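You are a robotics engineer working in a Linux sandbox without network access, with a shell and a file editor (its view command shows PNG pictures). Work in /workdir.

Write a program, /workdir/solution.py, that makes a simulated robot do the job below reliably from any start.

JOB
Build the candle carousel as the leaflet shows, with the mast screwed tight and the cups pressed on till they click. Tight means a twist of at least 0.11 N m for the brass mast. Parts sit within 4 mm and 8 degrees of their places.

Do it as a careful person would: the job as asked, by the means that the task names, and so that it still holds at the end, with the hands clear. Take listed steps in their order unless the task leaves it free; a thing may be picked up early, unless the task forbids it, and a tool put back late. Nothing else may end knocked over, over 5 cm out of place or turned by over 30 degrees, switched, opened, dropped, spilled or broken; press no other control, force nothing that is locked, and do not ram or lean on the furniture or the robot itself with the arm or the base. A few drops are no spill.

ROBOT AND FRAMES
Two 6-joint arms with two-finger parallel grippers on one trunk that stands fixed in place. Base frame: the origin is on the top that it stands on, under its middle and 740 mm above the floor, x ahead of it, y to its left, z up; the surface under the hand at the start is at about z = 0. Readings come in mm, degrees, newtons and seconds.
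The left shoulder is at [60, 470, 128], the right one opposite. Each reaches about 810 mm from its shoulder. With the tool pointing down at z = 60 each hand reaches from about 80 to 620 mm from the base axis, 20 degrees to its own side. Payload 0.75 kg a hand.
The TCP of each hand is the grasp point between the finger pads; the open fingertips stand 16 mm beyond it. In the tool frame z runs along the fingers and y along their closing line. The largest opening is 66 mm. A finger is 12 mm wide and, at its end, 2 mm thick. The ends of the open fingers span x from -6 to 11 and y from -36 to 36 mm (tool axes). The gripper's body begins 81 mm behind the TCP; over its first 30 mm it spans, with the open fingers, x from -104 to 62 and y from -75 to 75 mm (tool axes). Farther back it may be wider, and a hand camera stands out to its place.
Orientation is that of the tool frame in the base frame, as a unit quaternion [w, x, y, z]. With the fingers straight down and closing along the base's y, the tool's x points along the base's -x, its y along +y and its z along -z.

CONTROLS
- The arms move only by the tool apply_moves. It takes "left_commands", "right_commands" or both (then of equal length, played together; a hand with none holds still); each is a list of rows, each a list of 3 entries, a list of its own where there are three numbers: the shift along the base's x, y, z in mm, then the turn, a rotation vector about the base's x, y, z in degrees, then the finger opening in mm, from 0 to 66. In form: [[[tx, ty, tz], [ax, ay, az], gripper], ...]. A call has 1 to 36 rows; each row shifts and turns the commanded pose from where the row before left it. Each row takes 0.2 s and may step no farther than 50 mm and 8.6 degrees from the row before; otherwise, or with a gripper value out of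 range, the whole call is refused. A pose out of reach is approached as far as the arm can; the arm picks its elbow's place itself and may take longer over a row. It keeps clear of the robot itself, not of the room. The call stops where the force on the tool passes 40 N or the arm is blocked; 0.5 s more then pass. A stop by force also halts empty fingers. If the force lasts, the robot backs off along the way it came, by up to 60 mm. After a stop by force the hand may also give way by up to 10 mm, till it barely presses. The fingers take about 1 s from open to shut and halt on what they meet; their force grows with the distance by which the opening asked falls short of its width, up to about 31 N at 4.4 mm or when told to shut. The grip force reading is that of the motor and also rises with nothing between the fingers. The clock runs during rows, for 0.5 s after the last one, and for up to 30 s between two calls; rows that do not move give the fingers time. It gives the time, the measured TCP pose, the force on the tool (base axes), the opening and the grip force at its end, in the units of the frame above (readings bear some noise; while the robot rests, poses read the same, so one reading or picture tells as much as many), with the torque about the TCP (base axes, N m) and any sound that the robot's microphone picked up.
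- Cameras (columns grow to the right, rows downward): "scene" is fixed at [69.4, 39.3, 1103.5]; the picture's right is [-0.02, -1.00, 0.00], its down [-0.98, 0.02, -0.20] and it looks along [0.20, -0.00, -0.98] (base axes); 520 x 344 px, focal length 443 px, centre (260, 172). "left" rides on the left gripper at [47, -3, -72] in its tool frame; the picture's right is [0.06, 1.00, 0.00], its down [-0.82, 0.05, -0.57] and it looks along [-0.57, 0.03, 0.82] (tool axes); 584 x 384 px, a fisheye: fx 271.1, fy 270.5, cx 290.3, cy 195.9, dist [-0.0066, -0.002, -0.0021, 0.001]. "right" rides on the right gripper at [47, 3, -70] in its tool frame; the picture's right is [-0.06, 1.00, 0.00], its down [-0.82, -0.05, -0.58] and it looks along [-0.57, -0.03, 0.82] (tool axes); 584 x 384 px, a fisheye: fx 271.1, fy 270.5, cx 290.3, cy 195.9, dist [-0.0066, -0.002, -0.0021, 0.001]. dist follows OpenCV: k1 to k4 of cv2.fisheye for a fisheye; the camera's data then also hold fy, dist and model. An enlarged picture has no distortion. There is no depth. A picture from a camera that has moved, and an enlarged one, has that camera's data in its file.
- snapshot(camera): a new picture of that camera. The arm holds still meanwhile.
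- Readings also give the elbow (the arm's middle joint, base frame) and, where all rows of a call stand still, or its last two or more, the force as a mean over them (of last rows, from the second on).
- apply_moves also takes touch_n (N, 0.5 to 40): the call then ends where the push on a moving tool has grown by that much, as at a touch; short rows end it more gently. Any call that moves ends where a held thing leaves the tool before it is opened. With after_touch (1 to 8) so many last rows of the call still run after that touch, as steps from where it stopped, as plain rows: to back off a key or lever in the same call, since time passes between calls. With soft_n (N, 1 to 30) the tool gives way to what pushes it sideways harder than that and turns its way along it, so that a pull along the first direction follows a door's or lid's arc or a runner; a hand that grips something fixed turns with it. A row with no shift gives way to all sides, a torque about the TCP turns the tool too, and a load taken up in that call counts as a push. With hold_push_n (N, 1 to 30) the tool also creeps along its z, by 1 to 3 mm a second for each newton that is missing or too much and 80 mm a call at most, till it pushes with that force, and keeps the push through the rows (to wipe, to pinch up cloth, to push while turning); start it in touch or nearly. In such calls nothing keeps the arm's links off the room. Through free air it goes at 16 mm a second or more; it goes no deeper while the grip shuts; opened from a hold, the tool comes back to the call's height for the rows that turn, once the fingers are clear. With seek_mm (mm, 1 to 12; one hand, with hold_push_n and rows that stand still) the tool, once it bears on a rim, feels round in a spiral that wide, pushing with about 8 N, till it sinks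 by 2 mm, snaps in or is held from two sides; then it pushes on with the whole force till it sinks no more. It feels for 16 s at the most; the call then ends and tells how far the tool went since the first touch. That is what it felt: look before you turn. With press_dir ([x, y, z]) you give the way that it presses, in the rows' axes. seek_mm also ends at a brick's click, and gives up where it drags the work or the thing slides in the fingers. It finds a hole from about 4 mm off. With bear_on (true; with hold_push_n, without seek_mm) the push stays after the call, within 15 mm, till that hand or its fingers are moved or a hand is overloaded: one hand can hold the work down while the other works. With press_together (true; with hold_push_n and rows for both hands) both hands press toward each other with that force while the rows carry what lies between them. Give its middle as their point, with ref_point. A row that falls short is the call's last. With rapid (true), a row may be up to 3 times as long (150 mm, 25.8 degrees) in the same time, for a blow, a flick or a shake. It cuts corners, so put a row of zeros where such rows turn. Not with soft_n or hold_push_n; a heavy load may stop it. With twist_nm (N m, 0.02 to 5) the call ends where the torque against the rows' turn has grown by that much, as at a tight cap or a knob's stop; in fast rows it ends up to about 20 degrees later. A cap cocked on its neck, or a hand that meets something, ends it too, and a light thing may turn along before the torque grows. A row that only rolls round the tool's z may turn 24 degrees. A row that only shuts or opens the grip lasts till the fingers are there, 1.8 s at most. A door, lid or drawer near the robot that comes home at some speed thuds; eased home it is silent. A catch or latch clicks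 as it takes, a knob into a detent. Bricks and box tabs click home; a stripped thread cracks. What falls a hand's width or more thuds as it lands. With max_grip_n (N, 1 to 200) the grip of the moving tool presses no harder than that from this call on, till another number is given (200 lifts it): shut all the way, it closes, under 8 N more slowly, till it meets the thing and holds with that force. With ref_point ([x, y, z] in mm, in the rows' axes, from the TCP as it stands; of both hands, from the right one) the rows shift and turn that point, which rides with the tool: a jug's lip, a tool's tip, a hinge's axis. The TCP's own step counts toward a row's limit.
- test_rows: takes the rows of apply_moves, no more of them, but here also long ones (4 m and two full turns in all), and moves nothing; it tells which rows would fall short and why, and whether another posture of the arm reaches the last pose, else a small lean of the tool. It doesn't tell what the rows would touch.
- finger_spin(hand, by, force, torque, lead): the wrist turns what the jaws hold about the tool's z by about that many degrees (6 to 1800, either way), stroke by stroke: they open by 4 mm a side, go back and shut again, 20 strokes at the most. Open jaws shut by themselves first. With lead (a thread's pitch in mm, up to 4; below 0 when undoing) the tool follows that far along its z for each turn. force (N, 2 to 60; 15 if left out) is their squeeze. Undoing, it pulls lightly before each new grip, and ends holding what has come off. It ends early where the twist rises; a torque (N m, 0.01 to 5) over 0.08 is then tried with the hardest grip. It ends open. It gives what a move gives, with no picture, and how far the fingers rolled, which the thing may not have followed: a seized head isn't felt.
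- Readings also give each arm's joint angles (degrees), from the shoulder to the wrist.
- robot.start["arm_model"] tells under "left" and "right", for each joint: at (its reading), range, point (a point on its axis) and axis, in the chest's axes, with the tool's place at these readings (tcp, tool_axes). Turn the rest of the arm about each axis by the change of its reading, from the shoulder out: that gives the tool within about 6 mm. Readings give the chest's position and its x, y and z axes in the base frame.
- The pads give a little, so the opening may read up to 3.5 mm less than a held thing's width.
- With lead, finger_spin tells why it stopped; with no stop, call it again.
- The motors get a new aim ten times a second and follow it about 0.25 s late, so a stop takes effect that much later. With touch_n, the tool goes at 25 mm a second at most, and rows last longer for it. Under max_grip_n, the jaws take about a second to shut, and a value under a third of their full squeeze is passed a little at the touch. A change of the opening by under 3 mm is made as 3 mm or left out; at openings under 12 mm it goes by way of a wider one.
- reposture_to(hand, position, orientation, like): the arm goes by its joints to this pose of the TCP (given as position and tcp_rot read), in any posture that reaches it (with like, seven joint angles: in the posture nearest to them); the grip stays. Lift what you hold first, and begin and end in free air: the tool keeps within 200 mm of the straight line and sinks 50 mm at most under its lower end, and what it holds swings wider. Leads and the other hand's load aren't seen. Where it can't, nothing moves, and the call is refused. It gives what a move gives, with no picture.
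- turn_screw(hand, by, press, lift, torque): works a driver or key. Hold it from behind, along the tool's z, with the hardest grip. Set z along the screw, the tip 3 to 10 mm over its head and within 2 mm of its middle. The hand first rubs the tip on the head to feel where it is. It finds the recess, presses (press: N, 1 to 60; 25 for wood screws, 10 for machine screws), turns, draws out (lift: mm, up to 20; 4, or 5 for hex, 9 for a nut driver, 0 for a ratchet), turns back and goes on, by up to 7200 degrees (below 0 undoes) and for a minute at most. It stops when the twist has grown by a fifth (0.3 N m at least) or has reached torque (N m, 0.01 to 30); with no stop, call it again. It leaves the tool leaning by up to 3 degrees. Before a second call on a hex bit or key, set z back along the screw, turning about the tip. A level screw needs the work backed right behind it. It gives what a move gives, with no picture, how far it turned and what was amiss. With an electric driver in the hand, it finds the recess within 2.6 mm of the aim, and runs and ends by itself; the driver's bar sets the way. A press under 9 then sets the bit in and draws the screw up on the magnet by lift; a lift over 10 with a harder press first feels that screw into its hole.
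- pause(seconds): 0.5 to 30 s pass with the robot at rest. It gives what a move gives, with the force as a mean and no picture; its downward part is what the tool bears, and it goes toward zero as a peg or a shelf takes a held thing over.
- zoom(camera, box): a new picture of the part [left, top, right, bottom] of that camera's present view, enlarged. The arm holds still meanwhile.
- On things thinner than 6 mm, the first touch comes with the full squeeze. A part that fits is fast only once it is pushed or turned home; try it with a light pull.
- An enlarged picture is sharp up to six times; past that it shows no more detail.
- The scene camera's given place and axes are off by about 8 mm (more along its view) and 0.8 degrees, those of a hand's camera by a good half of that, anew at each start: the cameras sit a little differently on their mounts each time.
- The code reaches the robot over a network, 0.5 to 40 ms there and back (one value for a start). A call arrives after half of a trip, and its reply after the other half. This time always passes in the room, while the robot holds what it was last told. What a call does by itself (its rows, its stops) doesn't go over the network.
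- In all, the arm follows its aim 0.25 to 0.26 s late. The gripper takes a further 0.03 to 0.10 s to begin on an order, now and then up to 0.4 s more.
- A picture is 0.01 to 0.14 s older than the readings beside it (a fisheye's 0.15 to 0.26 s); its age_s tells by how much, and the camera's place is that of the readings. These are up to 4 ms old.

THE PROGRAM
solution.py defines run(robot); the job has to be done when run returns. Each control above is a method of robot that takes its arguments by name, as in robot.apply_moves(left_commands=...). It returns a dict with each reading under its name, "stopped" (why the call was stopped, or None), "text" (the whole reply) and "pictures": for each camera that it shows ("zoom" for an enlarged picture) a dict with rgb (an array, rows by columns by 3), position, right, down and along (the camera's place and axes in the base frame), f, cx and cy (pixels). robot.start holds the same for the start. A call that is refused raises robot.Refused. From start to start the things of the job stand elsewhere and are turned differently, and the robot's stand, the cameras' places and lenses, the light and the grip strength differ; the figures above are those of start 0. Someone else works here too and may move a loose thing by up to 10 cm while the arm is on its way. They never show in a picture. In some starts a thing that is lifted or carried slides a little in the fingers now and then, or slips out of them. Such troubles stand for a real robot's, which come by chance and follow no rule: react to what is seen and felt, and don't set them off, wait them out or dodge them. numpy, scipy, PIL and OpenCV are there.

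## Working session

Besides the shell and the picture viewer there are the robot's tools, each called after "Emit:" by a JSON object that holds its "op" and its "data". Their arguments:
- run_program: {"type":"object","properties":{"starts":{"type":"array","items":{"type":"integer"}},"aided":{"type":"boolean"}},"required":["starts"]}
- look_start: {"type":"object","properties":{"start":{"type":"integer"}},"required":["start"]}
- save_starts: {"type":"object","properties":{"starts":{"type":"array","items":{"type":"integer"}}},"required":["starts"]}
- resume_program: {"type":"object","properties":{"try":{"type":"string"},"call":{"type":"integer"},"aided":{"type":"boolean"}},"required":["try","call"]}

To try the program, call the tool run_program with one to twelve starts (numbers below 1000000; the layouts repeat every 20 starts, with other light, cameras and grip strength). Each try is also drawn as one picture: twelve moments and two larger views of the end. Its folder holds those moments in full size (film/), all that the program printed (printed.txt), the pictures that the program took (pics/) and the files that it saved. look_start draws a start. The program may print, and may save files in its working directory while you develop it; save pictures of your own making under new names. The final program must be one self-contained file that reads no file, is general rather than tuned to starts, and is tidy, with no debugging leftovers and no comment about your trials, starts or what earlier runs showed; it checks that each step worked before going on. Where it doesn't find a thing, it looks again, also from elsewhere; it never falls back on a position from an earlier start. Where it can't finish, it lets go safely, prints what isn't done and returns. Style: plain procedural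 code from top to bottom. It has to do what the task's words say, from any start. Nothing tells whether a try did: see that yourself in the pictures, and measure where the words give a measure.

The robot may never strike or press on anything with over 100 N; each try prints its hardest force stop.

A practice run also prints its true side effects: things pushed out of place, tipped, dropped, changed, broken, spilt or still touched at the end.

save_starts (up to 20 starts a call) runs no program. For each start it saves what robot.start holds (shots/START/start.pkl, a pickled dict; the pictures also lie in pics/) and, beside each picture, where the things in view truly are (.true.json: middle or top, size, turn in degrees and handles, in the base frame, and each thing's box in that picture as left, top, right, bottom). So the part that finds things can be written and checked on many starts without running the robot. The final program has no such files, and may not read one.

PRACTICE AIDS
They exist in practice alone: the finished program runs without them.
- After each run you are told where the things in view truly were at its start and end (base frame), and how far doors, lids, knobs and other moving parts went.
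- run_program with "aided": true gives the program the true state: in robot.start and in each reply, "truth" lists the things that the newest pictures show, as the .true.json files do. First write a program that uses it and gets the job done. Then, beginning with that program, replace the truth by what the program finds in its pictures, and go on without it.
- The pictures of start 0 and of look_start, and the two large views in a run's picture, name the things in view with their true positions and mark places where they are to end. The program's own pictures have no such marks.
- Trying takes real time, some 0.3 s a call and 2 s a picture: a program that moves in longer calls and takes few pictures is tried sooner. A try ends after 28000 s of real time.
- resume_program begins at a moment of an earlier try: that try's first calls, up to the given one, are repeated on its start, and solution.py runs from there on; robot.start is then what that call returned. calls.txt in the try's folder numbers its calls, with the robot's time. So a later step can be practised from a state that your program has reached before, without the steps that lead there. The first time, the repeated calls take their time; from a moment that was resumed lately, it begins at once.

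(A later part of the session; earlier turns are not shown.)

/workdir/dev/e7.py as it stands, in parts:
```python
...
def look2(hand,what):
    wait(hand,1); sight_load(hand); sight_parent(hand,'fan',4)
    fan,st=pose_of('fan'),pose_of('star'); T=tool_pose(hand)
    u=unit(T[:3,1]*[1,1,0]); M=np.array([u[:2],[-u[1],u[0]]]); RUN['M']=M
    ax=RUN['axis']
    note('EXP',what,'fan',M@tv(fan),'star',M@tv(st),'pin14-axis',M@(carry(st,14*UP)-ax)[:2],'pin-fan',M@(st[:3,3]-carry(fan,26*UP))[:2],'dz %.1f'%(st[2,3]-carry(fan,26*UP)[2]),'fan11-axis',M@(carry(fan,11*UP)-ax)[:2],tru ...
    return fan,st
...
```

Emit:
{"op": "run_program", "data": {"starts": [2,4,5,6,8,10,11,14], "aided": true}}

```text
start 2: the program ran to its end; ended at 858 s after 802 calls; force stops 0; side effects: none; picture: runs/031_start2/film.png
truly, at the start (base frame, mm): chime candle middle [425.0, -90.0, 53.0], turned -90.0 degrees; chime candle middle [425.0, -140.0, 53.0], turned -90.0 degrees; chime candle middle [425.0, -190.0, 53.0], turned -90.0 degrees; brass fan wheel middle [430.0, 372.0, 29.0], turned 83.0 degrees; red star middle [265.0, 300.0, 43.0], turned -90.0 degrees; brass mast middle [295.0, 195.0, 84.0], turned -90.0 degrees; brass candle cup middle [383.0, 188.0, 24.0], turned 155.0 degrees; brass candle cup middle [195.0, 40.0, 24.0], turned -4.0 degrees; brass candle cup middle [234.0, -254.0, 24.0], turned 171.0 degrees; red iron base middle [355.0, 60.0, 21.0], turned -90.0 degrees; green work board middle [445.0, 60.0, 18.0], turned -90.0 degrees; leaflet middle [599.0, 60.0, 142.0], turned -90.0 degrees
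truly, at the end (base frame, mm): chime candle middle [425.0, -90.0, 53.0], turned -90.0 degrees; chime candle middle [425.0, -140.0, 53.0], turned -90.0 degrees; chime candle middle [425.0, -190.0, 53.0], turned -90.0 degrees; brass fan wheel middle [355.0, 60.0, 171.0], turned 40.0 degrees; red star middle [353.0, 58.0, 207.0], turned -89.0 degrees; brass mast middle [355.0, 60.0, 98.0], turned -86.0 degrees; brass candle cup middle [383.0, 188.0, 24.0], turned 155.0 degrees; brass candle cup middle [195.0, 40.0, 24.0], turned -4.0 degrees; brass candle cup middle [234.0, -254.0, 24.0], turned 171.0 degrees; red iron base middle [355.0, 60.0, 21.0], turned -90.0 degrees; soap bar middle [310.0, -685.0, 9.0], turned -2.0 degrees

start 4: the program ran to its end; ended at 747 s after 756 calls; force stops 0; side effects: none; picture: runs/031_start4/film.png
truly, at the start (base frame, mm): chime candle middle [425.0, -90.0, 53.0], turned -90.0 degrees; chime candle middle [425.0, -140.0, 53.0], turned -90.0 degrees; chime candle middle [425.0, -190.0, 53.0], turned -90.0 degrees; brass fan wheel middle [435.0, 368.0, 29.0], turned 34.0 degrees; red star middle [265.0, 300.0, 43.0], turned -90.0 degrees; brass mast middle [295.0, 195.0, 84.0], turned -90.0 degrees; brass candle cup middle [209.0, 265.0, 24.0], turned -52.0 degrees; brass candle cup middle [223.0, -32.0, 24.0], turned -132.0 degrees; brass candle cup middle [298.0, -260.0, 24.0], turned -164.0 degrees; red iron base middle [355.0, 60.0, 21.0], turned -90.0 degrees; green work board middle [445.0, 60.0, 18.0], turned -90.0 degrees; leaflet middle [599.0, 60.0, 142.0], turned -90.0 degrees
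truly, at the end (base frame, mm): chime candle middle [425.0, -90.0, 53.0], turned -90.0 degrees; chime candle middle [425.0, -140.0, 53.0], turned -90.0 degrees; chime candle middle [425.0, -190.0, 53.0], turned -90.0 degrees; brass fan wheel middle [355.0, 60.0, 171.0], turned 1.0 degrees; red star middle [355.0, 60.0, 207.0], turned -91.0 degrees; brass mast middle [354.0, 60.0, 98.0], turned -87.0 degrees; brass candle cup middle [209.0, 265.0, 24.0], turned -52.0 degrees; brass candle cup middle [223.0, -32.0, 24.0], turned -132.0 degrees; brass candle cup middle [298.0, -260.0, 24.0], turned -164.0 degrees; red iron base middle [354.0, 60.0, 21.0], turned -90.0 degrees; soap bar middle [310.0, -685.0, 9.0], turned -2.0 degrees

start 5: the program ran to its end; ended at 695 s after 723 calls; force stops 0; side effects: none; picture: runs/031_start5/film.png
truly, at the start (base frame, mm): chime candle middle [425.0, -90.0, 53.0], turned -90.0 degrees; chime candle middle [425.0, -140.0, 53.0], turned -90.0 degrees; chime candle middle [425.0, -190.0, 53.0], turned -90.0 degrees; brass fan wheel middle [387.0, 232.0, 29.0], turned 175.0 degrees; red star middle [265.0, 300.0, 43.0], turned -90.0 degrees; brass mast middle [295.0, 195.0, 84.0], turned -90.0 degrees; brass candle cup middle [284.0, -291.0, 24.0], turned -142.0 degrees; brass candle cup middle [194.0, -175.0, 24.0], turned 33.0 degrees; brass candle cup middle [372.0, -237.0, 24.0], turned 118.0 degrees; red iron base middle [355.0, 60.0, 21.0], turned -90.0 degrees; green work board middle [445.0, 60.0, 18.0], turned -90.0 degrees; leaflet middle [599.0, 60.0, 142.0], turned -90.0 degrees
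truly, at the end (base frame, mm): chime candle middle [425.0, -90.0, 53.0], turned -90.0 degrees; chime candle middle [425.0, -140.0, 53.0], turned -90.0 degrees; chime candle middle [425.0, -190.0, 53.0], turned -90.0 degrees; brass fan wheel middle [354.0, 60.0, 171.0], turned 135.0 degrees; red star middle [354.0, 60.0, 207.0], turned -89.0 degrees; brass mast middle [355.0, 60.0, 98.0], turned -83.0 degrees; brass candle cup middle [284.0, -291.0, 24.0], turned -142.0 degrees; brass candle cup middle [194.0, -175.0, 24.0], turned 33.0 degrees; brass candle cup middle [372.0, -237.0, 24.0], turned 118.0 degrees; red iron base middle [355.0, 60.0, 21.0], turned -90.0 degrees

start 6: the program ran to its end; ended at 745 s after 757 calls; force stops 0; side effects: none; picture: runs/031_start6/film.png
truly, at the start (base frame, mm): chime candle middle [425.0, -140.0, 53.0], turned -90.0 degrees; chime candle middle [425.0, -190.0, 53.0], turned -90.0 degrees; chime candle middle [425.0, -240.0, 53.0], turned -90.0 degrees; brass fan wheel middle [410.0, 292.0, 29.0], turned -76.0 degrees; red star middle [265.0, 250.0, 43.0], turned -90.0 degrees; brass mast middle [295.0, 145.0, 84.0], turned -90.0 degrees; brass candle cup middle [433.0, 131.0, 24.0], turned -127.0 degrees; brass candle cup middle [340.0, -193.0, 24.0], turned 28.0 degrees; brass candle cup middle [267.0, -175.0, 24.0], turned 135.0 degrees; red iron base middle [355.0, 10.0, 21.0], turned -90.0 degrees; green work board middle [445.0, 10.0, 18.0], turned -90.0 degrees; leaflet middle [599.0, 10.0, 142.0], turned -90.0 degrees
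truly, at the end (base frame, mm): chime candle middle [425.0, -140.0, 53.0], turned -90.0 degrees; chime candle middle [425.0, -190.0, 53.0], turned -90.0 degrees; chime candle middle [425.0, -240.0, 53.0], turned -90.0 degrees; brass fan wheel middle [354.0, 9.0, 171.0], turned -91.0 degrees; red star middle [359.0, 9.0, 207.0], turned -92.0 degrees; brass mast middle [354.0, 10.0, 98.0], turned -103.0 degrees; brass candle cup middle [433.0, 131.0, 24.0], turned -127.0 degrees; brass candle cup middle [340.0, -193.0, 24.0], turned 28.0 degrees; brass candle cup middle [267.0, -175.0, 24.0], turned 135.0 degrees

start 8: the program ran to its end; ended at 678 s after 727 calls; force stops 0; side effects: none; picture: runs/031_start8/film.png
truly, at the start (base frame, mm): chime candle middle [425.0, -90.0, 53.0], turned -90.0 degrees; chime candle middle [425.0, -140.0, 53.0], turned -90.0 degrees; chime candle middle [425.0, -190.0, 53.0], turned -90.0 degrees; brass fan wheel middle [173.0, 312.0, 23.0], turned 78.0 degrees; red star middle [265.0, 300.0, 43.0], turned -90.0 degrees; brass mast middle [295.0, 195.0, 84.0], turned -90.0 degrees; brass candle cup middle [360.0, -131.0, 24.0], turned 127.0 degrees; brass candle cup middle [176.0, 18.0, 20.0], turned 94.0 degrees; brass candle cup middle [318.0, -249.0, 24.0], turned -116.0 degrees; red iron base middle [355.0, 60.0, 21.0], turned -90.0 degrees; green work board middle [445.0, 60.0, 18.0], turned -90.0 degrees; leaflet middle [599.0, 60.0, 142.0], turned -90.0 degrees
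truly, at the end (base frame, mm): chime candle middle [425.0, -90.0, 53.0], turned -90.0 degrees; chime candle middle [425.0, -140.0, 53.0], turned -90.0 degrees; chime candle middle [425.0, -190.0, 53.0], turned -90.0 degrees; brass fan wheel middle [351.0, 60.0, 171.0], turned 134.0 degrees; red star middle [352.0, 60.0, 207.0], turned -93.0 degrees; brass mast middle [351.0, 59.0, 98.0], turned -84.0 degrees; brass candle cup middle [360.0, -131.0, 24.0], turned 127.0 degrees; brass candle cup middle [175.0, 18.0, 20.0], turned 93.0 degrees; brass candle cup middle [318.0, -249.0, 24.0], turned -116.0 degrees; red iron base middle [351.0, 59.0, 21.0], turned -93.0 degrees

start 10: the program ran to its end; ended at 734 s after 772 calls; force stops 0; side effects: none; picture: runs/031_start10/film.png
truly, at the start (base frame, mm): chime candle middle [425.0, -90.0, 53.0], turned -90.0 degrees; chime candle middle [425.0, -140.0, 53.0], turned -90.0 degrees; chime candle middle [425.0, -190.0, 53.0], turned -90.0 degrees; brass fan wheel middle [460.0, 363.0, 29.0], turned 94.0 degrees; red star middle [265.0, 300.0, 43.0], turned -90.0 degrees; brass mast middle [295.0, 195.0, 84.0], turned -90.0 degrees; brass candle cup middle [220.0, 30.0, 24.0], turned 176.0 degrees; brass candle cup middle [466.0, -29.0, 24.0], turned 172.0 degrees; brass candle cup middle [203.0, -271.0, 24.0], turned -127.0 degrees; red iron base middle [355.0, 60.0, 21.0], turned -90.0 degrees; green work board middle [445.0, 60.0, 18.0], turned -90.0 degrees; leaflet middle [599.0, 60.0, 142.0], turned -90.0 degrees
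truly, at the end (base frame, mm): chime candle middle [425.0, -90.0, 53.0], turned -90.0 degrees; chime candle middle [425.0, -140.0, 53.0], turned -90.0 degrees; chime candle middle [425.0, -190.0, 53.0], turned -90.0 degrees; brass fan wheel middle [349.0, 59.0, 171.0], turned 86.0 degrees; red star middle [347.0, 64.0, 207.0], turned -95.0 degrees; brass mast middle [349.0, 58.0, 98.0], turned -89.0 degrees; brass candle cup middle [220.0, 30.0, 24.0], turned 176.0 degrees; brass candle cup middle [466.0, -29.0, 24.0], turned 172.0 degrees; brass candle cup middle [203.0, -271.0, 24.0], turned -127.0 degrees; red iron base middle [349.0, 58.0, 21.0], turned -95.0 degrees; soap bar middle [310.0, -685.0, 9.0], turned -2.0 degrees

start 11: the program ran to its end; ended at 678 s after 680 calls; force stops 0; side effects: none; picture: runs/031_start11/film.png
truly, at the start (base frame, mm): chime candle middle [425.0, -140.0, 53.0], turned -90.0 degrees; chime candle middle [425.0, -190.0, 53.0], turned -90.0 degrees; chime candle middle [425.0, -240.0, 53.0], turned -90.0 degrees; brass fan wheel middle [180.0, 143.0, 29.0], turned -173.0 degrees; red star middle [265.0, 250.0, 43.0], turned -90.0 degrees; brass mast middle [295.0, 145.0, 84.0], turned -90.0 degrees; brass candle cup middle [303.0, -340.0, 24.0], turned 24.0 degrees; brass candle cup middle [226.0, -341.0, 24.0], turned 161.0 degrees; brass candle cup middle [170.0, 12.0, 19.0], turned -92.0 degrees; red iron base middle [355.0, 10.0, 21.0], turned -90.0 degrees; green work board middle [445.0, 10.0, 18.0], turned -90.0 degrees; leaflet middle [599.0, 10.0, 142.0], turned -90.0 degrees
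truly, at the end (base frame, mm): chime candle middle [425.0, -140.0, 53.0], turned -90.0 degrees; chime candle middle [425.0, -190.0, 53.0], turned -90.0 degrees; chime candle middle [425.0, -240.0, 53.0], turned -90.0 degrees; brass fan wheel middle [350.0, 14.0, 171.0], turned 171.0 degrees; red star middle [354.0, 14.0, 207.0], turned -93.0 degrees; brass mast middle [350.0, 14.0, 98.0], turned -88.0 degrees; brass candle cup middle [303.0, -340.0, 24.0], turned 24.0 degrees; brass candle cup middle [226.0, -341.0, 24.0], turned 161.0 degrees; brass candle cup middle [169.0, 12.0, 19.0], turned -91.0 degrees

start 14: the program ran to its end; ended at 740 s after 779 calls; force stops 0; side effects: none; picture: runs/031_start14/film.png
truly, at the start (base frame, mm): chime candle middle [425.0, -90.0, 53.0], turned -90.0 degrees; chime candle middle [425.0, -140.0, 53.0], turned -90.0 degrees; chime candle middle [425.0, -190.0, 53.0], turned -90.0 degrees; brass fan wheel middle [458.0, 361.0, 29.0], turned -165.0 degrees; red star middle [265.0, 300.0, 43.0], turned -90.0 degrees; brass mast middle [295.0, 195.0, 84.0], turned -90.0 degrees; brass candle cup middle [323.0, -288.0, 24.0], turned -144.0 degrees; brass candle cup middle [382.0, -99.0, 24.0], turned -106.0 degrees; brass candle cup middle [170.0, -78.0, 19.0], turned -42.0 degrees; red iron base middle [355.0, 60.0, 21.0], turned -90.0 degrees; green work board middle [445.0, 60.0, 18.0], turned -90.0 degrees; leaflet middle [599.0, 60.0, 142.0], turned -90.0 degrees
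truly, at the end (base frame, mm): chime candle middle [425.0, -90.0, 53.0], turned -90.0 degrees; chime candle middle [425.0, -140.0, 53.0], turned -90.0 degrees; chime candle middle [425.0, -190.0, 53.0], turned -90.0 degrees; brass fan wheel middle [356.0, 61.0, 171.0], turned 176.0 degrees; red star middle [355.0, 60.0, 207.0], turned -90.0 degrees; brass mast middle [355.0, 60.0, 98.0], turned -83.0 degrees; brass candle cup middle [323.0, -288.0, 24.0], turned -144.0 degrees; brass candle cup middle [382.0, -99.0, 24.0], turned -106.0 degrees; brass candle cup middle [169.0, -78.0, 19.0], turned -42.0 degrees; red iron base middle [355.0, 60.0, 21.0], turned -90.0 degrees
```

```bash
cd /workdir; for s in 2 4 5 6 8 10 11 14; do echo "== $s"; grep -E "EXP (result|no)" runs/031_start$s/log.txt | sed 's/  */ /g' | cut -c1-150; done
```

```text
== 2
 266 EXP result (1.0, 0, 5) opened [-0.1 -0.1] fan [ 0.2 -0.1] star [ 0.1 -0.9] 0.78 5 t0 z151 0 t0 z177 GOOD
 337 EXP result (-0.3, 3, 5) opened [-2.5 3.8] fan [-2.5 4.1] star [-4.6 10.3] 0.72 5 t5 z145 t12 z173 BAD
 408 EXP result (4.0, 0, 5) opened [-1.8 3.8] fan [-1.8 3.9] star [-3.7 10.7] 0.71 5 t4 z145 t11 z173 BAD
 481 EXP result (1.0, 0, 5) opened [-0.2 -0.2] fan [-0.2 -0.2] star [ 0.1 -0.6] 0.80 5 t0 z151 9 t0 z177 GOOD
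 549 EXP result (-0.3, 3, 5) opened [-0.2 -0.2] fan [-0.2 -0. ] star [ 0. -0.] 0.74 1 t0 z151 9 t0 z177 GOOD
 611 EXP result (4.0, 0, 5) opened [-1.9 4. ] fan [-2. 3.9] star [-3.8 10.8] 0.75 1 t4 z145 t12 z173 BAD
 677 EXP result (1.0, 0, 5) opened [-0.1 -0.1] fan [-0.1 -0.2] star [ 0.2 -0.8] 0.75 0 t0 z151 0 t0 z177 GOOD
 734 EXP result (-0.3, 3, 5) opened [ 1.6 -4.4] fan [ 1.7 -4.4] star [ 3.9 -10.8] 0.80 1 t5 z145 t12 z173 BAD
 800 EXP result (4.0, 0, 5) opened [-0.2 -0.5] fan [-0.2 -0.4] star [-2.2 -3. ] 0.81 0 t0 z151 9 t6 z175 GOOD
== 4
 272 EXP result (1.0, 0, 5) opened [-0.1 0.1] fan [-0. 0.2] star [ 0.1 -0.3] 0.74 0 t0 z151 0 t0 z177 GOOD
 351 EXP result (-0.3, 3, 5) opened [0.1 5.2] fan [0. 5.1] star [-1. 10.3] 0.74 0 t5 z146 t12 z173 BAD
 407 EXP result (4.0, 0, 5) opened [-0.1 0.1] fan [-0.1 0.2] star [0.2 0. ] 0.79 2 t0 z151 9 t0 z177 GOOD
 458 EXP result (1.0, 0, 5) opened [-0. 0.1] fan [0.1 0.2] star [ 2.5 -1.3] 0.71 2 t0 z151 0 t3 z176 GOOD
 509 EXP result (-0.3, 3, 5) opened [-0. 0.1] fan [-0. 0.2] star [0.2 0.1] 0.76 2 t0 z151 0 t0 z177 GOOD
 554 EXP result (4.0, 0, 5) opened [-0.1 0.2] fan [-0.1 0.3] star [-0.1 1.1] 0.76 2 t0 z151 0 t0 z177 GOOD
 633 EXP result (1.0, 0, 5) opened [1.4 4.1] fan [1.3 4.4] star [3.1 9.7] 0.74 2 t4 z146 t11 z173 BAD
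 700 EXP result (-0.3, 3, 5) opened [4.7 0.4] fan [4.5 0.6] star [9.5 3. ] 0.68 2 t5 z146 t10 z175 BAD
 754 EXP result (4.0, 0, 5) opened [ 0.2 -0.1] fan [0.2 0.2] star [ 0.4 -0. ] 0.80 1 t0 z151 1 t0 z177 GOOD
== 5
 272 EXP result (1.0, 0, 5) opened [0.2 0.6] fan [0.2 0.5] star [0.4 0.5] 0.68 6 t0 z151 0 t0 z177 GOOD
 318 EXP result (-0.3, 3, 5) opened [-0.3 0.2] fan [-0.3 0.4] star [-2.2 3.8] 0.77 6 t0 z150 1 t5 z175 GOOD
 386 EXP result (4.0, 0, 5) opened [0.1 0.3] fan [0.2 0.5] star [0.4 0.5] 0.73 7 t0 z151 9 t0 z177 GOOD
 437 EXP result (1.0, 0, 5) opened [0.3 0.4] fan [0.2 0.6] star [0.3 0.5] 0.77 7 t0 z151 1 t0 z177 GOOD
 494 EXP result (-0.3, 3, 5) opened [-4.3 1.6] fan [-4.4 1.8] star [-9.8 4. ] 0.70 7 t5 z145 t11 z175 BAD
 552 EXP result (4.0, 0, 5) opened [-3.6 -0.1] fan [-3.7 -0.1] star [-5.9 0.1] 0.79 5 t4 z145 1 t6 z177 BAD
 599 EXP result (1.0, 0, 5) opened [0.1 0.4] fan [0.3 0.6] star [0.2 0.5] 0.75 6 t0 z151 0 t0 z177 GOOD
 649 EXP result (-0.3, 3, 5) opened [0.2 0.3] fan [0.2 0.6] star [0.4 0.6] 0.73 6 t0 z151 1 t0 z177 GOOD
 721 EXP result (4.0, 0, 5) opened [-0.4 0.1] fan [-0.4 0.4] star [-0.2 0.3] 0.73 5 t1 z150 9 t1 z177 GOOD
== 6
 298 EXP result (1.0, 0, 5) opened [ 3.6 -2.4] fan [ 3.6 -2.5] star [ 9.1 -4.7] 0.70 1 t4 z145 t10 z175 BAD
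 358 EXP result (-0.3, 3, 5) opened [ 2.8 -3.3] fan [ 2.8 -3.2] star [ 3.2 -4.8] 0.81 1 t4 z145 2 t5 z175 BAD
 411 EXP result (4.0, 0, 5) opened [4.1 1.6] fan [4.2 1.7] star [9.2 3.6] 0.65 1 t4 z145 t10 z175 BAD
 458 EXP result (1.0, 0, 5) opened [-0. 4.3] fan [-0.2 4.4] star [-1.4 9.2] 0.75 3 t4 z146 t11 z173 BAD
 549 EXP result (-0.3, 3, 5) opened [-2.3 -3.5] fan [-2.3 -3.5] star [-3.2 -6.2] 0.82 1 t4 z145 9 t7 z174 BAD
 607 EXP result (4.0, 0, 5) opened [2.4 3.5] fan [2.5 3.6] star [5.9 8.1] 0.79 2 t4 z145 t11 z173 BAD
 652 EXP result (1.0, 0, 5) opened [0.9 4.3] fan [0.9 4.5] star [ 2.7 10.7] 0.87 1 t5 z146 t11 z173 BAD
 700 EXP result (-0.3, 3, 5) opened [ 0. -0.1] fan [ 0. -0.1] star [0.1 0.3] 0.79 1 t0 z151 0 t0 z177 GOOD
 755 EXP result (4.0, 0, 5) opened [ 3.2 -0.7] fan [ 3.1 -0.7] star [ 9.3 -0.6] 0.68 1 t3 z147 t10 z176 BAD
== 8
 260 EXP result (1.0, 0, 5) opened [-0.3 -0.3] fan [-0.3 -0.2] star [-0.2 -0.2] 0.78 2 t0 z151 3 t0 z177 GOOD
 351 EXP result (-0.3, 3, 5) opened [-4.8 -0.9] fan [-4.9 -0.7] star [-11. -0.3] 0.70 2 t5 z144 t11 z176 BAD
 398 EXP result (4.0, 0, 5) opened [-3.5 -0.9] fan [-3.6 -0.9] star [-8.5 -4.3] 0.69 3 t3 z146 3 t9 z175 BAD
 466 EXP result (1.0, 0, 5) opened [-2.1 4.1] fan [-2. 3.9] star [-3.9 10.6] 0.74 3 t5 z145 t11 z173 BAD
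 525 EXP result (-0.3, 3, 5) opened [-0.3 -0.3] fan [-0.3 -0.2] star [-0.3 -0.3] 0.76 3 t0 z151 3 t0 z177 GOOD
 570 EXP result (4.0, 0, 5) opened [-0.3 -0.4] fan [-0.3 -0.3] star [-0.2 -0.3] 0.82 3 t0 z151 3 t0 z177 GOOD
 618 EXP result (1.0, 0, 5) opened [-3. -3.2] fan [-3.1 -3.1] star [-8. -6.8] 0.70 4 t4 z147 t10 z174 BAD
 670 EXP result (-0.3, 3, 5) opened [-0.3 -0.4] fan [-0.3 -0.2] star [-0.3 -0.5] 0.78 4 t0 z151 3 t0 z177 GOOD
 725 EXP result (4.0, 0, 5) opened [-0.4 -0.3] fan [-0.3 -0.1] star [-0.3 -0.4] 0.81 4 t0 z151 3 t0 z177 GOOD
== 10
 293 EXP result (1.0, 0, 5) opened [-2.4 3.7] fan [-2.4 4. ] star [-6.4 8.5] 0.75 5 t5 z145 t11 z173 BAD
 347 EXP result (-0.3, 3, 5) opened [-0.2 -0.3] fan [-0.3 -0.1] star [-0. -0.1] 0.83 7 t0 z151 5 t0 z177 GOOD
 418 EXP result (4.0, 0, 5) opened [-0.2 -0.3] fan [-0.2 -0.2] star [-5.1 2.5] 0.74 7 t0 z151 6 t6 z175 GOOD
 461 EXP result (1.0, 0, 5) opened [-0.2 -0.3] fan [-0.2 -0.2] star [ 0.6 -2.8] 0.80 7 t0 z151 6 t3 z176 GOOD
 543 EXP result (-0.3, 3, 5) opened [-0.2 -0.3] fan [-0.2 -0.1] star [-0.2 -0.5] 0.82 7 t0 z151 2 t0 z177 GOOD
 601 EXP result (4.0, 0, 5) opened [-2. 3.1] fan [-2.1 3.3] star [-4.5 7.9] 0.76 5 t4 z146 t10 z173 BAD
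 658 EXP result (1.0, 0, 5) opened [-0.1 -0.2] fan [-0.2 -0.1] star [ 0.1 -0.1] 0.77 6 t0 z151 6 t0 z177 GOOD
 703 EXP result (-0.3, 3, 5) opened [-1.7 3.2] fan [-1.8 3.2] star [-3.6 5.1] 0.80 6 t4 z146 5 t6 z175 BAD
 770 EXP result (4.0, 0, 5) opened [-2. 3.8] fan [-2. 4.] star [-4. 10.6] 0.76 6 t5 z145 t11 z173 BAD
== 11
 263 EXP result (1.0, 0, 5) opened [-0.2 -0.2] fan [-0.2 -0. ] star [-0.1 -0.4] 0.78 7 t0 z151 3 t0 z177 GOOD
 311 EXP result (-0.3, 3, 5) opened [-0.1 -0.2] fan [-0.1 -0.1] star [-0. -0.7] 0.82 7 t0 z151 3 t0 z177 GOOD
 352 EXP result (4.0, 0, 5) opened [-0.2 -0.2] fan [-0.1 -0.1] star [ 0.1 -0.9] 0.82 7 t0 z151 3 t0 z177 GOOD
 393 EXP result (1.0, 0, 5) opened [-0. -0.3] fan [-0.1 -0.1] star [ 0.2 -0.9] 0.88 7 t0 z151 3 t0 z177 GOOD
 473 EXP result (-0.3, 3, 5) opened [-0.1 -0.2] fan [-0.1 -0. ] star [-0.1 0.4] 0.80 2 t0 z151 2 t0 z177 GOOD
 535 EXP result (4.0, 0, 5) opened [-0. -0.3] fan [-0.1 -0. ] star [ 0.1 -0.8] 0.84 2 t0 z151 3 t0 z177 GOOD
 577 EXP result (1.0, 0, 5) opened [-0.1 -0.2] fan [-0.1 -0.1] star [ 0.1 -0.7] 0.83 2 t0 z151 2 t0 z177 GOOD
 632 EXP result (-0.3, 3, 5) opened [4.6 0.1] fan [4.6 0.2] star [10.7 0.2] 0.73 2 t5 z146 t11 z176 BAD
 678 EXP result (4.0, 0, 5) opened [4. 0.5] fan [4. 0.6] star [5.5 1.3] 0.75 1 t4 z146 3 t6 z176 BAD
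== 14
 281 EXP result (1.0, 0, 5) opened [-0.1 -0.1] fan [-0.2 0. ] star [-0.1 -0.3] 0.72 0 t0 z151 1 t0 z177 GOOD
 374 EXP result (-0.3, 3, 5) opened [ 3.6 -2.5] fan [ 3.6 -2.4] star [ 8.7 -5.9] 0.71 5 t5 z145 t11 z174 BAD
 424 EXP result (4.0, 0, 5) opened [-0.1 -0. ] fan [-0.2 0. ] star [ 0. -0.] 0.81 4 t0 z151 0 t0 z177 GOOD
 464 EXP result (1.0, 0, 5) opened [-0.1 -0.1] fan [-0.2 0.1] star [-3.6 0.3] 0.72 5 t0 z151 0 t5 z176 GOOD
 554 EXP result (-0.3, 3, 5) opened [-4.1 -0.3] fan [-4.4 -0.3] star [-6.1 0. ] 0.71 4 t4 z146 2 t6 z177 BAD
 614 EXP result (4.0, 0, 5) opened [-4.1 2.2] fan [-4.2 2.2] star [-9.1 4.8] 0.68 4 t5 z145 t11 z174 BAD
 656 EXP result (1.0, 0, 5) opened [0.7 3.9] fan [0.8 4. ] star [0.4 6.2] 0.75 4 t4 z147 0 t6 z175 BAD
 736 EXP result (-0.3, 3, 5) opened [4. 0.1] fan [4.1 0.3] star [5.6 0.8] 0.74 6 t4 z146 7 t6 z177 BAD
 777 EXP result (4.0, 0, 5) opened [0.1 0. ] fan [-0. 0.1] star [ 0. -0.6] 0.86 6 t0 z151 0 t0 z177 GOOD
```

```bash
cd /workdir; for s in 6 14; do echo "== $s"; grep -E "EXP " runs/031_start$s/log.txt | sed 's/  */ /g; s/\[ /[/g; s/EXP //; s/pin14-axis/p14/; s/fan11-axis/f11/' | cut -c1-150 | head -62; done
```

```text
== 6
 220 trial 0 (1.0, 0, 5)
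 259 in fan [-1.1 0.2] star [-0.3 0.6] p14 [-0.8 -0.4] pin-fan [-0.6 -0.4] dz 7.4 f11 [0.2 -0.2] 1 t1 z150 1 t2 z183
 263 b0 fan [-3.5 -0.5] star [-0.2 0. ] p14 [-1.3 -0.7] pin-fan [-0.9 -0.6] dz 7.0 f11 [0.6 -0. ] 1 t3 z147 1 t2 z183
 269 b1 fan [0. -2.3] star [0. -2.] p14 [-0.7 -0.8] pin-fan [-0.3 -0.3] dz -0.2 f11 [-0.3 0.6] 1 t2 z149 1 t2 z176
 275 b2 fan [0.5 -0.9] star [0.5 0.3] p14 [0.1 -0.6] pin-fan [0.1 -1.6] dz 3.4 f11 [-0.2 1.2] 1 t1 z150 1 t2 z180
 281 b3 fan [-1.3 2.8] star [0.4 0.4] p14 [-0.2 1.1] pin-fan [-0.4 -0.4] dz 0.8 f11 [0.4 0.6] 1 t3 z146 1 t2 z176
 287 b4 fan [2.6 -3.1] star [-0.2 0.2] p14 [1.5 -1.9] pin-fan [0.3 -1.7] dz 0.2 f11 [0.6 0.5] 1 t4 z145 1 t2 z176
 291 b5 fan [0.2 -0.4] star [-0.1 -0. ] p14 [0.5 -1.1] pin-fan [-0.4 -1.2] dz 0.3 f11 [0.9 0.2] 1 t0 z151 1 t2 z177
 298 result (1.0, 0, 5) opened [3.6 -2.4] fan [3.6 -2.5] star [9.1 -4.7] 0.70 1 t4 z145 t10 z175 BAD
 298 trial 1 (-0.3, 3, 5)
 334 in fan [0.6 1.2] star [0.1 -4. ] p14 [0.3 1.7] pin-fan [0.1 2.6] dz 4.7 f11 [0. -0.2] 1 t1 z149 1 t2 z182
 339 b0 fan [2. -4.1] star [0.4 0. ] p14 [0.6 -0. ] pin-fan [-0.1 1.3] dz -0.5 f11 [0.1 -0.2] 1 t4 z145 1 t2 z176
 347 b1 fan [0. -0.4] star [0.1 -0.2] p14 [0.4 0.7] pin-fan [-0.1 1.4] dz -0.6 f11 [0.4 -0.6] 1 t0 z151 1 t2 z176
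 351 free fan [0.1 -0.2] star [0.1 -0.2] p14 [0.4 0.9] pin-fan [0. 1.7] dz -0.5 f11 [0.4 -0.7] 1 t0 z151 2 t2 z176
 358 result (-0.3, 3, 5) opened [2.8 -3.3] fan [2.8 -3.2] star [3.2 -4.8] 0.81 1 t4 z145 2 t5 z175 BAD
 358 trial 2 (4.0, 0, 5)
 394 in fan [-0.3 3.1] star [0.1 -1.1] p14 [-0.5 0.7] pin-fan [-0.6 -0.2] dz 6.2 f11 [0.2 0.4] 1 t3 z148 1 t2 z183
 398 b0 fan [1.7 4.1] star [0.4 1. ] p14 [0.4 1.4] pin-fan [0.3 -0.2] dz 1.2 f11 [-0.4 0.4] 1 t4 z145 1 t1 z178
 404 b1 fan [0.3 0.1] star [-0.2 1.1] p14 [-0.2 0.1] pin-fan [-0.4 -1. ] dz 4.8 f11 [0.1 0.8] 1 t1 z150 1 t0 z182
 411 result (4.0, 0, 5) opened [4.1 1.6] fan [4.2 1.7] star [9.2 3.6] 0.65 1 t4 z145 t10 z175 BAD
 411 trial 3 (1.0, 0, 5)
 447 in fan [-1.9 2.1] star [0. -0.9] p14 [-1.5 0.5] pin-fan [-0.8 0.3] dz 7.0 f11 [-0.2 -0.1] 3 t3 z147 1 t1 z184
 451 b0 fan [0.2 -0. ] star [0.1 -0.4] p14 [-0.4 -0.2] pin-fan [0.2 -0.4] dz 0.3 f11 [-0.6 0.3] 3 t0 z151 1 t1 z177
 458 result (1.0, 0, 5) opened [-0. 4.3] fan [-0.2 4.4] star [-1.4 9.2] 0.75 3 t4 z146 t11 z173 BAD
 458 trial 4 (-0.3, 3, 5)
 493 in fan [-0.7 3.3] star [0.3 0.7] p14 [0.1 1.1] pin-fan [0.2 -0.3] dz 9.7 f11 [0. 0.4] 3 t3 z147 1 t1 z186
 498 b0 fan [-2.9 3.6] star [-0.1 0.7] p14 [-1. 1.6] pin-fan [-0.3 -0. ] dz 0.8 f11 [0.1 0.5] 1 t5 z144 1 t1 z177
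 506 b1 fan [-0.1 -0.7] star [-0.2 1.7] p14 [-0.2 -1.6] pin-fan [-0.2 -1.9] dz 1.7 f11 [0. 0.1] 1 t1 z150 1 t1 z177
 514 b2 fan [-2.4 -1.2] star [-0.3 0.4] p14 [-1.4 -0.1] pin-fan [-0.8 0.1] dz 1.2 f11 [0.1 0. ] 1 t3 z147 0 t1 z177
 522 b3 fan [-3.6 0.2] star [0.1 1.3] p14 [-1.6 -1. ] pin-fan [-0.7 -1.1] dz 0.6 f11 [0.1 -0.2] 1 t4 z147 0 t1 z177
 530 b4 fan [-0.7 -0.9] star [-0.4 1. ] p14 [-0.7 -0.7] pin-fan [-0.6 -0.2] dz 0.6 f11 [0.1 -0.5] 0 t1 z150 9 t1 z177
 538 b5 fan [-0.2 -0.9] star [-0.2 1.1] p14 [-0.3 -1.1] pin-fan [-0.1 -0.7] dz 0.4 f11 [-0.1 -0.4] 1 t1 z150 9 t1 z177
 542 free fan [-1.5 -2.3] star [-0.2 1. ] p14 [-1.1 -1.2] pin-fan [-0.8 -1. ] dz 0.7 f11 [0.1 0.2] 1 t3 z147 9 t1 z177
 549 result (-0.3, 3, 5) opened [-2.3 -3.5] fan [-2.3 -3.5] star [-3.2 -6.2] 0.82 1 t4 z145 9 t7 z174 BAD
 549 trial 5 (4.0, 0, 5)
 584 in fan [-1.7 3.3] star [0. -2.5] p14 [-1.5 1.1] pin-fan [-1.1 0.8] dz 7.6 f11 [0. 0.1] 1 t4 z146 1 t1 z185
 588 b0 fan [1.7 4.2] star [-0.2 0.2] p14 [0.6 2.6] pin-fan [0.5 1.3] dz 3.8 f11 [-0.3 0.2] 1 t5 z145 0 t2 z181
 594 b1 fan [3.3 3.7] star [-0.1 0.7] p14 [1.2 1.8] pin-fan [0.7 0.7] dz 3.0 f11 [-0.3 -0. ] 1 t5 z144 0 t2 z180
 600 b2 fan [0.2 0.4] star [0.3 1. ] p14 [0.4 0.2] pin-fan [-0.1 -0.6] dz 4.1 f11 [0.3 0.4] 2 t0 z150 1 t2 z181
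 607 result (4.0, 0, 5) opened [2.4 3.5] fan [2.5 3.6] star [5.9 8.1] 0.79 2 t4 z145 t11 z173 BAD
 607 trial 6 (1.0, 0, 5)
 635 in fan [-0.9 4.1] star [0. -2.3] p14 [-0.9 1.6] pin-fan [-0.6 1.3] dz 6.5 f11 [-0.2 -0.3] 1 t4 z146 1 t1 z184
 639 b0 fan [1.2 2.6] star [0.5 0.2] p14 [0.4 1. ] pin-fan [0.6 0.3] dz 1.6 f11 [-0.6 -0.1] 1 t3 z147 0 t1 z179
 645 b1 fan [0.1 0.2] star [0.3 1.3] p14 [-0.4 -0.5] pin-fan [0. -1.2] dz 0.7 f11 [-0.5 0.3] 1 t0 z151 0 t2 z178
 652 result (1.0, 0, 5) opened [0.9 4.3] fan [0.9 4.5] star [2.7 10.7] 0.87 1 t5 z146 t11 z173 BAD
 652 trial 7 (-0.3, 3, 5)
 684 in fan [-0. 2.6] star [0.4 -1.6] p14 [-0.3 1. ] pin-fan [-0.5 1.2] dz 5.8 f11 [0.1 -0.4] 2 t3 z148 1 t1 z183
 689 b0 fan [-0.5 0.3] star [0.1 1. ] p14 [-0.4 -1. ] pin-fan [-0.4 -1. ] dz -0.1 f11 [0.1 -0.3] 1 t1 z150 1 t1 z177
 693 free fan [-2.5 -1.1] star [0.3 1.1] p14 [-1.1 -1.2] pin-fan [-0.5 -1. ] dz 0.3 f11 [-0.1 -0.2] 1 t3 z148 1 t1 z177
 700 result (-0.3, 3, 5) opened [0. -0.1] fan [0. -0.1] star [0.1 0.3] 0.79 1 t0 z151 0 t0 z177 GOOD
 700 trial 8 (4.0, 0, 5)
 732 in fan [4. 3.4] star [-0.4 -1.9] p14 [0.8 1.5] pin-fan [0.4 1. ] dz 7.7 f11 [-0.6 0. ] 1 t5 z143 1 t2 z184
 736 b0 fan [1.5 -1.5] star [-0.2 -1.9] p14 [0.4 -0.1] pin-fan [0.3 0.7] dz 1.1 f11 [-0.2 0.1] 1 t2 z148 1 t0 z178
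 742 b1 fan [0.5 -2. ] star [0. -1.2] p14 [-0.1 0.1] pin-fan [-0.3 0.6] dz 5.7 f11 [0. 0.4] 1 t2 z149 2 t1 z183
 748 b2 fan [-0.2 -0. ] star [0.2 -1.1] p14 [-0.8 0.8] pin-fan [-0.6 1.2] dz 4.5 f11 [-0.1 -0.2] 1 t0 z151 2 t1 z182
 755 result (4.0, 0, 5) opened [3.2 -0.7] fan [3.1 -0.7] star [9.3 -0.6] 0.68 1 t3 z147 t10 z176 BAD
== 14
 222 trial 0 (1.0, 0, 5)
 252 in fan [-3. -1.7] star [0.2 -0.6] p14 [-2.1 -0.8] pin-fan [-1.2 -0.4] dz 8.6 f11 [-0.2 0.1] 9 t3 z146 0 t1 z185
 256 b0 fan [-0.5 -1. ] star [0.1 -1.5] p14 [-1.1 -2. ] pin-fan [-0.2 -1. ] dz 0.4 f11 [-0.7 -0.3] 9 t1 z150 0 t1 z178
 262 b1 fan [-2.6 0.4] star [0.7 -1.2] p14 [-1.7 -0.3] pin-fan [-0.9 0. ] dz 0.5 f11 [-0.4 -0.1] 9 t2 z148 0 t1 z179
 268 b2 fan [-3.7 3.3] star [0.6 -1.3] p14 [-2.5 1.3] pin-fan [-1. 0.2] dz 2.4 f11 [-0.7 0.6] 9 t5 z144 1 t1 z180
 274 b3 fan [-0.2 -0.1] star [0.3 -0.9] p14 [-0.7 0.2] pin-fan [-0.6 0. ] dz 0.2 f11 [-0.2 0.4] 0 t0 z151 1 t0 z178
 281 result (1.0, 0, 5) opened [-0.1 -0.1] fan [-0.2 0. ] star [-0.1 -0.3] 0.72 0 t0 z151 1 t0 z177 GOOD
 281 trial 1 (-0.3, 3, 5)
 318 in fan [3.6 0.4] star [0. -0.5] p14 [1.5 0.5] pin-fan [1. 0.5] dz 7.8 f11 [-0.5 0. ] 0 t4 z147 9 t0 z185
 323 b0 fan [1.4 -1. ] star [-0.1 0.9] p14 [0.7 -0.4] pin-fan [0.1 -0.3] dz 0.8 f11 [0.2 -0.1] 0 t2 z148 0 t1 z177
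 331 b1 fan [1.3 -0.8] star [-0.4 4. ] p14 [1. -1.6] pin-fan [0.4 -2. ] dz 0.4 f11 [0.3 -0.4] 0 t2 z149 0 t1 z177
 339 b2 fan [-0.4 -0. ] star [-1. 3.2] p14 [0.6 -1.3] pin-fan [0.6 -1.6] dz 0.4 f11 [0.4 -0.4] 0 t0 z151 9 t1 z177
 347 b3 fan [3.2 -2.9] star [-1.1 1.7] p14 [1.2 -1.5] pin-fan [0.7 -1.1] dz 1.7 f11 [-0.1 -0.1] 0 t4 z144 8 t1 z177
 355 b4 fan [-0.3 -0.8] star [-0.8 2.6] p14 [0.5 -1.7] pin-fan [0.5 -1.6] dz 0.4 f11 [0.2 -0.5] 5 t1 z150 7 t1 z177
 363 b5 fan [-0.3 -0.2] star [-0.7 1.1] p14 [-0. -0.8] pin-fan [0. -0.3] dz 1.7 f11 [0.2 -0.7] 5 t0 z151 6 t1 z177
 367 free fan [0.5 -0.5] star [-0.7 2.3] p14 [0.3 -1.7] pin-fan [0.3 -1.6] dz 0.4 f11 [0.1 -0.6] 5 t1 z150 6 t1 z177
 374 result (-0.3, 3, 5) opened [3.6 -2.5] fan [3.6 -2.4] star [8.7 -5.9] 0.71 5 t5 z145 t11 z174 BAD
 374 trial 2 (4.0, 0, 5)
 407 in fan [4. 1.4] star [-0.3 -1. ] p14 [1. 1.2] pin-fan [0.5 1.4] dz 9.0 f11 [-0.5 -0.3] 5 t4 z145 0 t1 z185
 411 b0 fan [4. -2.6] star [0.1 0.1] p14 [1.2 -1.1] pin-fan [0.6 -0.4] dz 4.1 f11 [-0.5 -0. ] 5 t5 z144 0 t0 z180
 417 b1 fan [0. -0.] star [0.2 -0. ] p14 [0.1 -0. ] pin-fan [0.3 0.1] dz 3.5 f11 [-0.3 -0.2] 4 t0 z151 0 t0 z180
 424 result (4.0, 0, 5) opened [-0.1 -0. ] fan [-0.2 0. ] star [0. -0.] 0.81 4 t0 z151 0 t0 z177 GOOD
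 424 trial 3 (1.0, 0, 5)
 453 in fan [0.8 1.6] star [0. -0.4] p14 [0.8 -0.4] pin-fan [0.7 -0.1] dz 4.3 f11 [-0.1 -0.7] 4 t2 z148 0 t1 z181
 457 b0 fan [0.6 -0.5] star [0.4 0.1] p14 [0.7 -1. ] pin-fan [0.2 -0.6] dz -0.2 f11 [0.2 -0.3] 5 t1 z150 0 t1 z177
 464 result (1.0, 0, 5) opened [-0.1 -0.1] fan [-0.2 0.1] star [-3.6 0.3] 0.72 5 t0 z151 0 t5 z176 GOOD
 464 trial 4 (-0.3, 3, 5)
 499 in fan [-0. 0.1] star [0.2 0.1] p14 [-0.3 -1.4] pin-fan [-0.2 -1.2] dz 8.1 f11 [-0.1 -0.3] 4 t0 z151 0 t1 z186
 504 b0 fan [-2. -1.4] star [0.1 0.4] p14 [-0.9 -1.2] pin-fan [-0.5 -1.2] dz -0.4 f11 [0.1 0.2] 4 t2 z148 0 t0 z177
 511 b1 fan [-0.9 0.4] star [0.3 -1.5] p14 [-0.5 -0.3] pin-fan [-0.4 0.4] dz 0.9 f11 [0. -0.5] 4 t1 z150 0 t0 z179
 519 b2 fan [-5.1 1. ] star [0.2 -1.3] p14 [-1.8 -0.6] pin-fan [-0.8 -0.2] dz 0.3 f11 [0.3 -0.3] 4 t5 z145 1 t0 z178
 527 b3 fan [-0.7 1.2] star [-0. -1.1] p14 [0. -0.4] pin-fan [0. 0.5] dz -1.0 f11 [0.2 -1. ] 5 t1 z149 1 t0 z177
 535 b4 fan [0.2 -0.6] star [0.3 -0.5] p14 [0.6 -1.7] pin-fan [0.2 -0.8] dz 1.2 f11 [0.3 -0.6] 5 t1 z150 1 t1 z179
 543 b5 fan [-1.9 0.8] star [0.4 -0.3] p14 [-0.7 -0.7] pin-fan [-0.8 -0.3] dz -1.1 f11 [0.5 -0.5] 4 t2 z148 2 t1 z177
 547 free fan [-2.4 -0.2] star [0.5 -0.7] p14 [-1.1 -0.2] pin-fan [-0.8 0.3] dz -0.2 f11 [0.2 -0.3] 4 t2 z149 2 t1 z177
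 554 result (-0.3, 3, 5) opened [-4.1 -0.3] fan [-4.4 -0.3] star [-6.1 0. ] 0.71 4 t4 z146 2 t6 z177 BAD
 554 trial 5 (4.0, 0, 5)
 585 in fan [0.4 2.7] star [-0.1 -0.7] p14 [0.3 0.6] pin-fan [0.2 0.3] dz 6.5 f11 [-0. -0.2] 4 t3 z148 9 t0 z185
 589 b0 fan [-2.8 1.7] star [0.5 -0.1] p14 [-1.4 0.3] pin-fan [-1.2 -0.3] dz 3.9 f11 [0.5 0.1] 4 t3 z147 0 t1 z182
 595 b1 fan [-2.9 1.5] star [0.4 0. ] p14 [-1.5 0.1] pin-fan [-1.2 -0.3] dz 3.9 f11 [0.4 -0. ] 4 t3 z146 0 t1 z182
 601 b2 fan [-3.8 0.2] star [0.3 0.2] p14 [-1.7 -0.7] pin-fan [-1.3 -0.8] dz 4.0 f11 [0.4 0. ] 4 t4 z147 0 t1 z182
 607 b3 fan [-0.3 0.3] star [-0. 0.3] p14 [-0.8 -0.6] pin-fan [-0.5 -0.9] dz 4.8 f11 [-0.2 0.2] 4 t0 z150 0 t1 z183
 614 result (4.0, 0, 5) opened [-4.1 2.2] fan [-4.2 2.2] star [-9.1 4.8] 0.68 4 t5 z145 t11 z174 BAD
 614 trial 6 (1.0, 0, 5)
 645 in fan [0.7 3.2] star [0.2 -1.9] p14 [0.6 2.3] pin-fan [0.4 1.6] dz 10.6 f11 [-0.1 0.3] 4 t3 z147 0 t2 z186
 649 b0 fan [-0. 0.1] star [0.2 0.6] p14 [0.4 1.4] pin-fan [0.5 0.4] dz 1.3 f11 [-0.1 0.8] 4 t0 z151 0 t0 z177
 656 result (1.0, 0, 5) opened [0.7 3.9] fan [0.8 4. ] star [0.4 6.2] 0.75 4 t4 z147 0 t6 z175 BAD
 656 trial 7 (-0.3, 3, 5)
 688 in fan [0.7 3.4] star [-0.2 -0.8] p14 [0.6 0.2] pin-fan [0.4 -0.2] dz 7.5 f11 [0. -0.3] 4 t3 z147 0 t1 z185
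 693 b0 fan [-0.1 4.9] star [-0.1 -0.1] p14 [-0.3 1.4] pin-fan [-0.2 0.2] dz -0.4 f11 [-0.1 0. ] 5 t5 z145 9 t0 z177
 701 b1 fan [1.3 0.2] star [-0.2 2.8] p14 [0.8 -1.1] pin-fan [0.1 -1.9] dz 0.7 f11 [0.4 0. ] 6 t1 z149 9 t0 z177
 709 b2 fan [0. -0.5] star [-0.6 2.5] p14 [0.6 -1.2] pin-fan [0.1 -1.9] dz 0.3 f11 [0.6 0.2] 6 t0 z151 8 t1 z177
 717 b3 fan [-0.1 -0. ] star [-0.9 2.4] p14 [0.9 -0.9] pin-fan [0.6 -1.5] dz 0.3 f11 [0.5 0.1] 6 t0 z151 8 t1 z177
 725 b4 fan [-0.1 -0.1] star [-0.8 0.1] p14 [0.6 -0.5] pin-fan [0.4 -0.5] dz -0.4 f11 [0.4 0. ] 6 t0 z151 7 t1 z177
 729 free fan [0.1 -0.1] star [-1. 1.9] p14 [0.6 -0.8] pin-fan [0.5 -1.2] dz 0.2 f11 [0.4 0. ] 6 t0 z151 7 t1 z177
 736 result (-0.3, 3, 5) opened [4. 0.1] fan [4.1 0.3] star [5.6 0.8] 0.74 6 t4 z146 7 t6 z177 BAD
 736 trial 8 (4.0, 0, 5)
 766 in fan [2.1 0.3] star [-0.1 -0.3] p14 [1.1 0.6] pin-fan [0.8 0.6] dz 7.8 f11 [-0.2 -0. ] 6 t2 z148 0 t0 z185
 770 b0 fan [-0.2 -0.1] star [0. -0.] p14 [-0.5 -0.1] pin-fan [-0.5 -0. ] dz 4.6 f11 [0.1 0. ] 6 t0 z151 0 t1 z182
 777 result (4.0, 0, 5) opened [0.1 0. ] fan [-0. 0.1] star [0. -0.6] 0.86 6 t0 z151 0 t0 z177 GOOD
```

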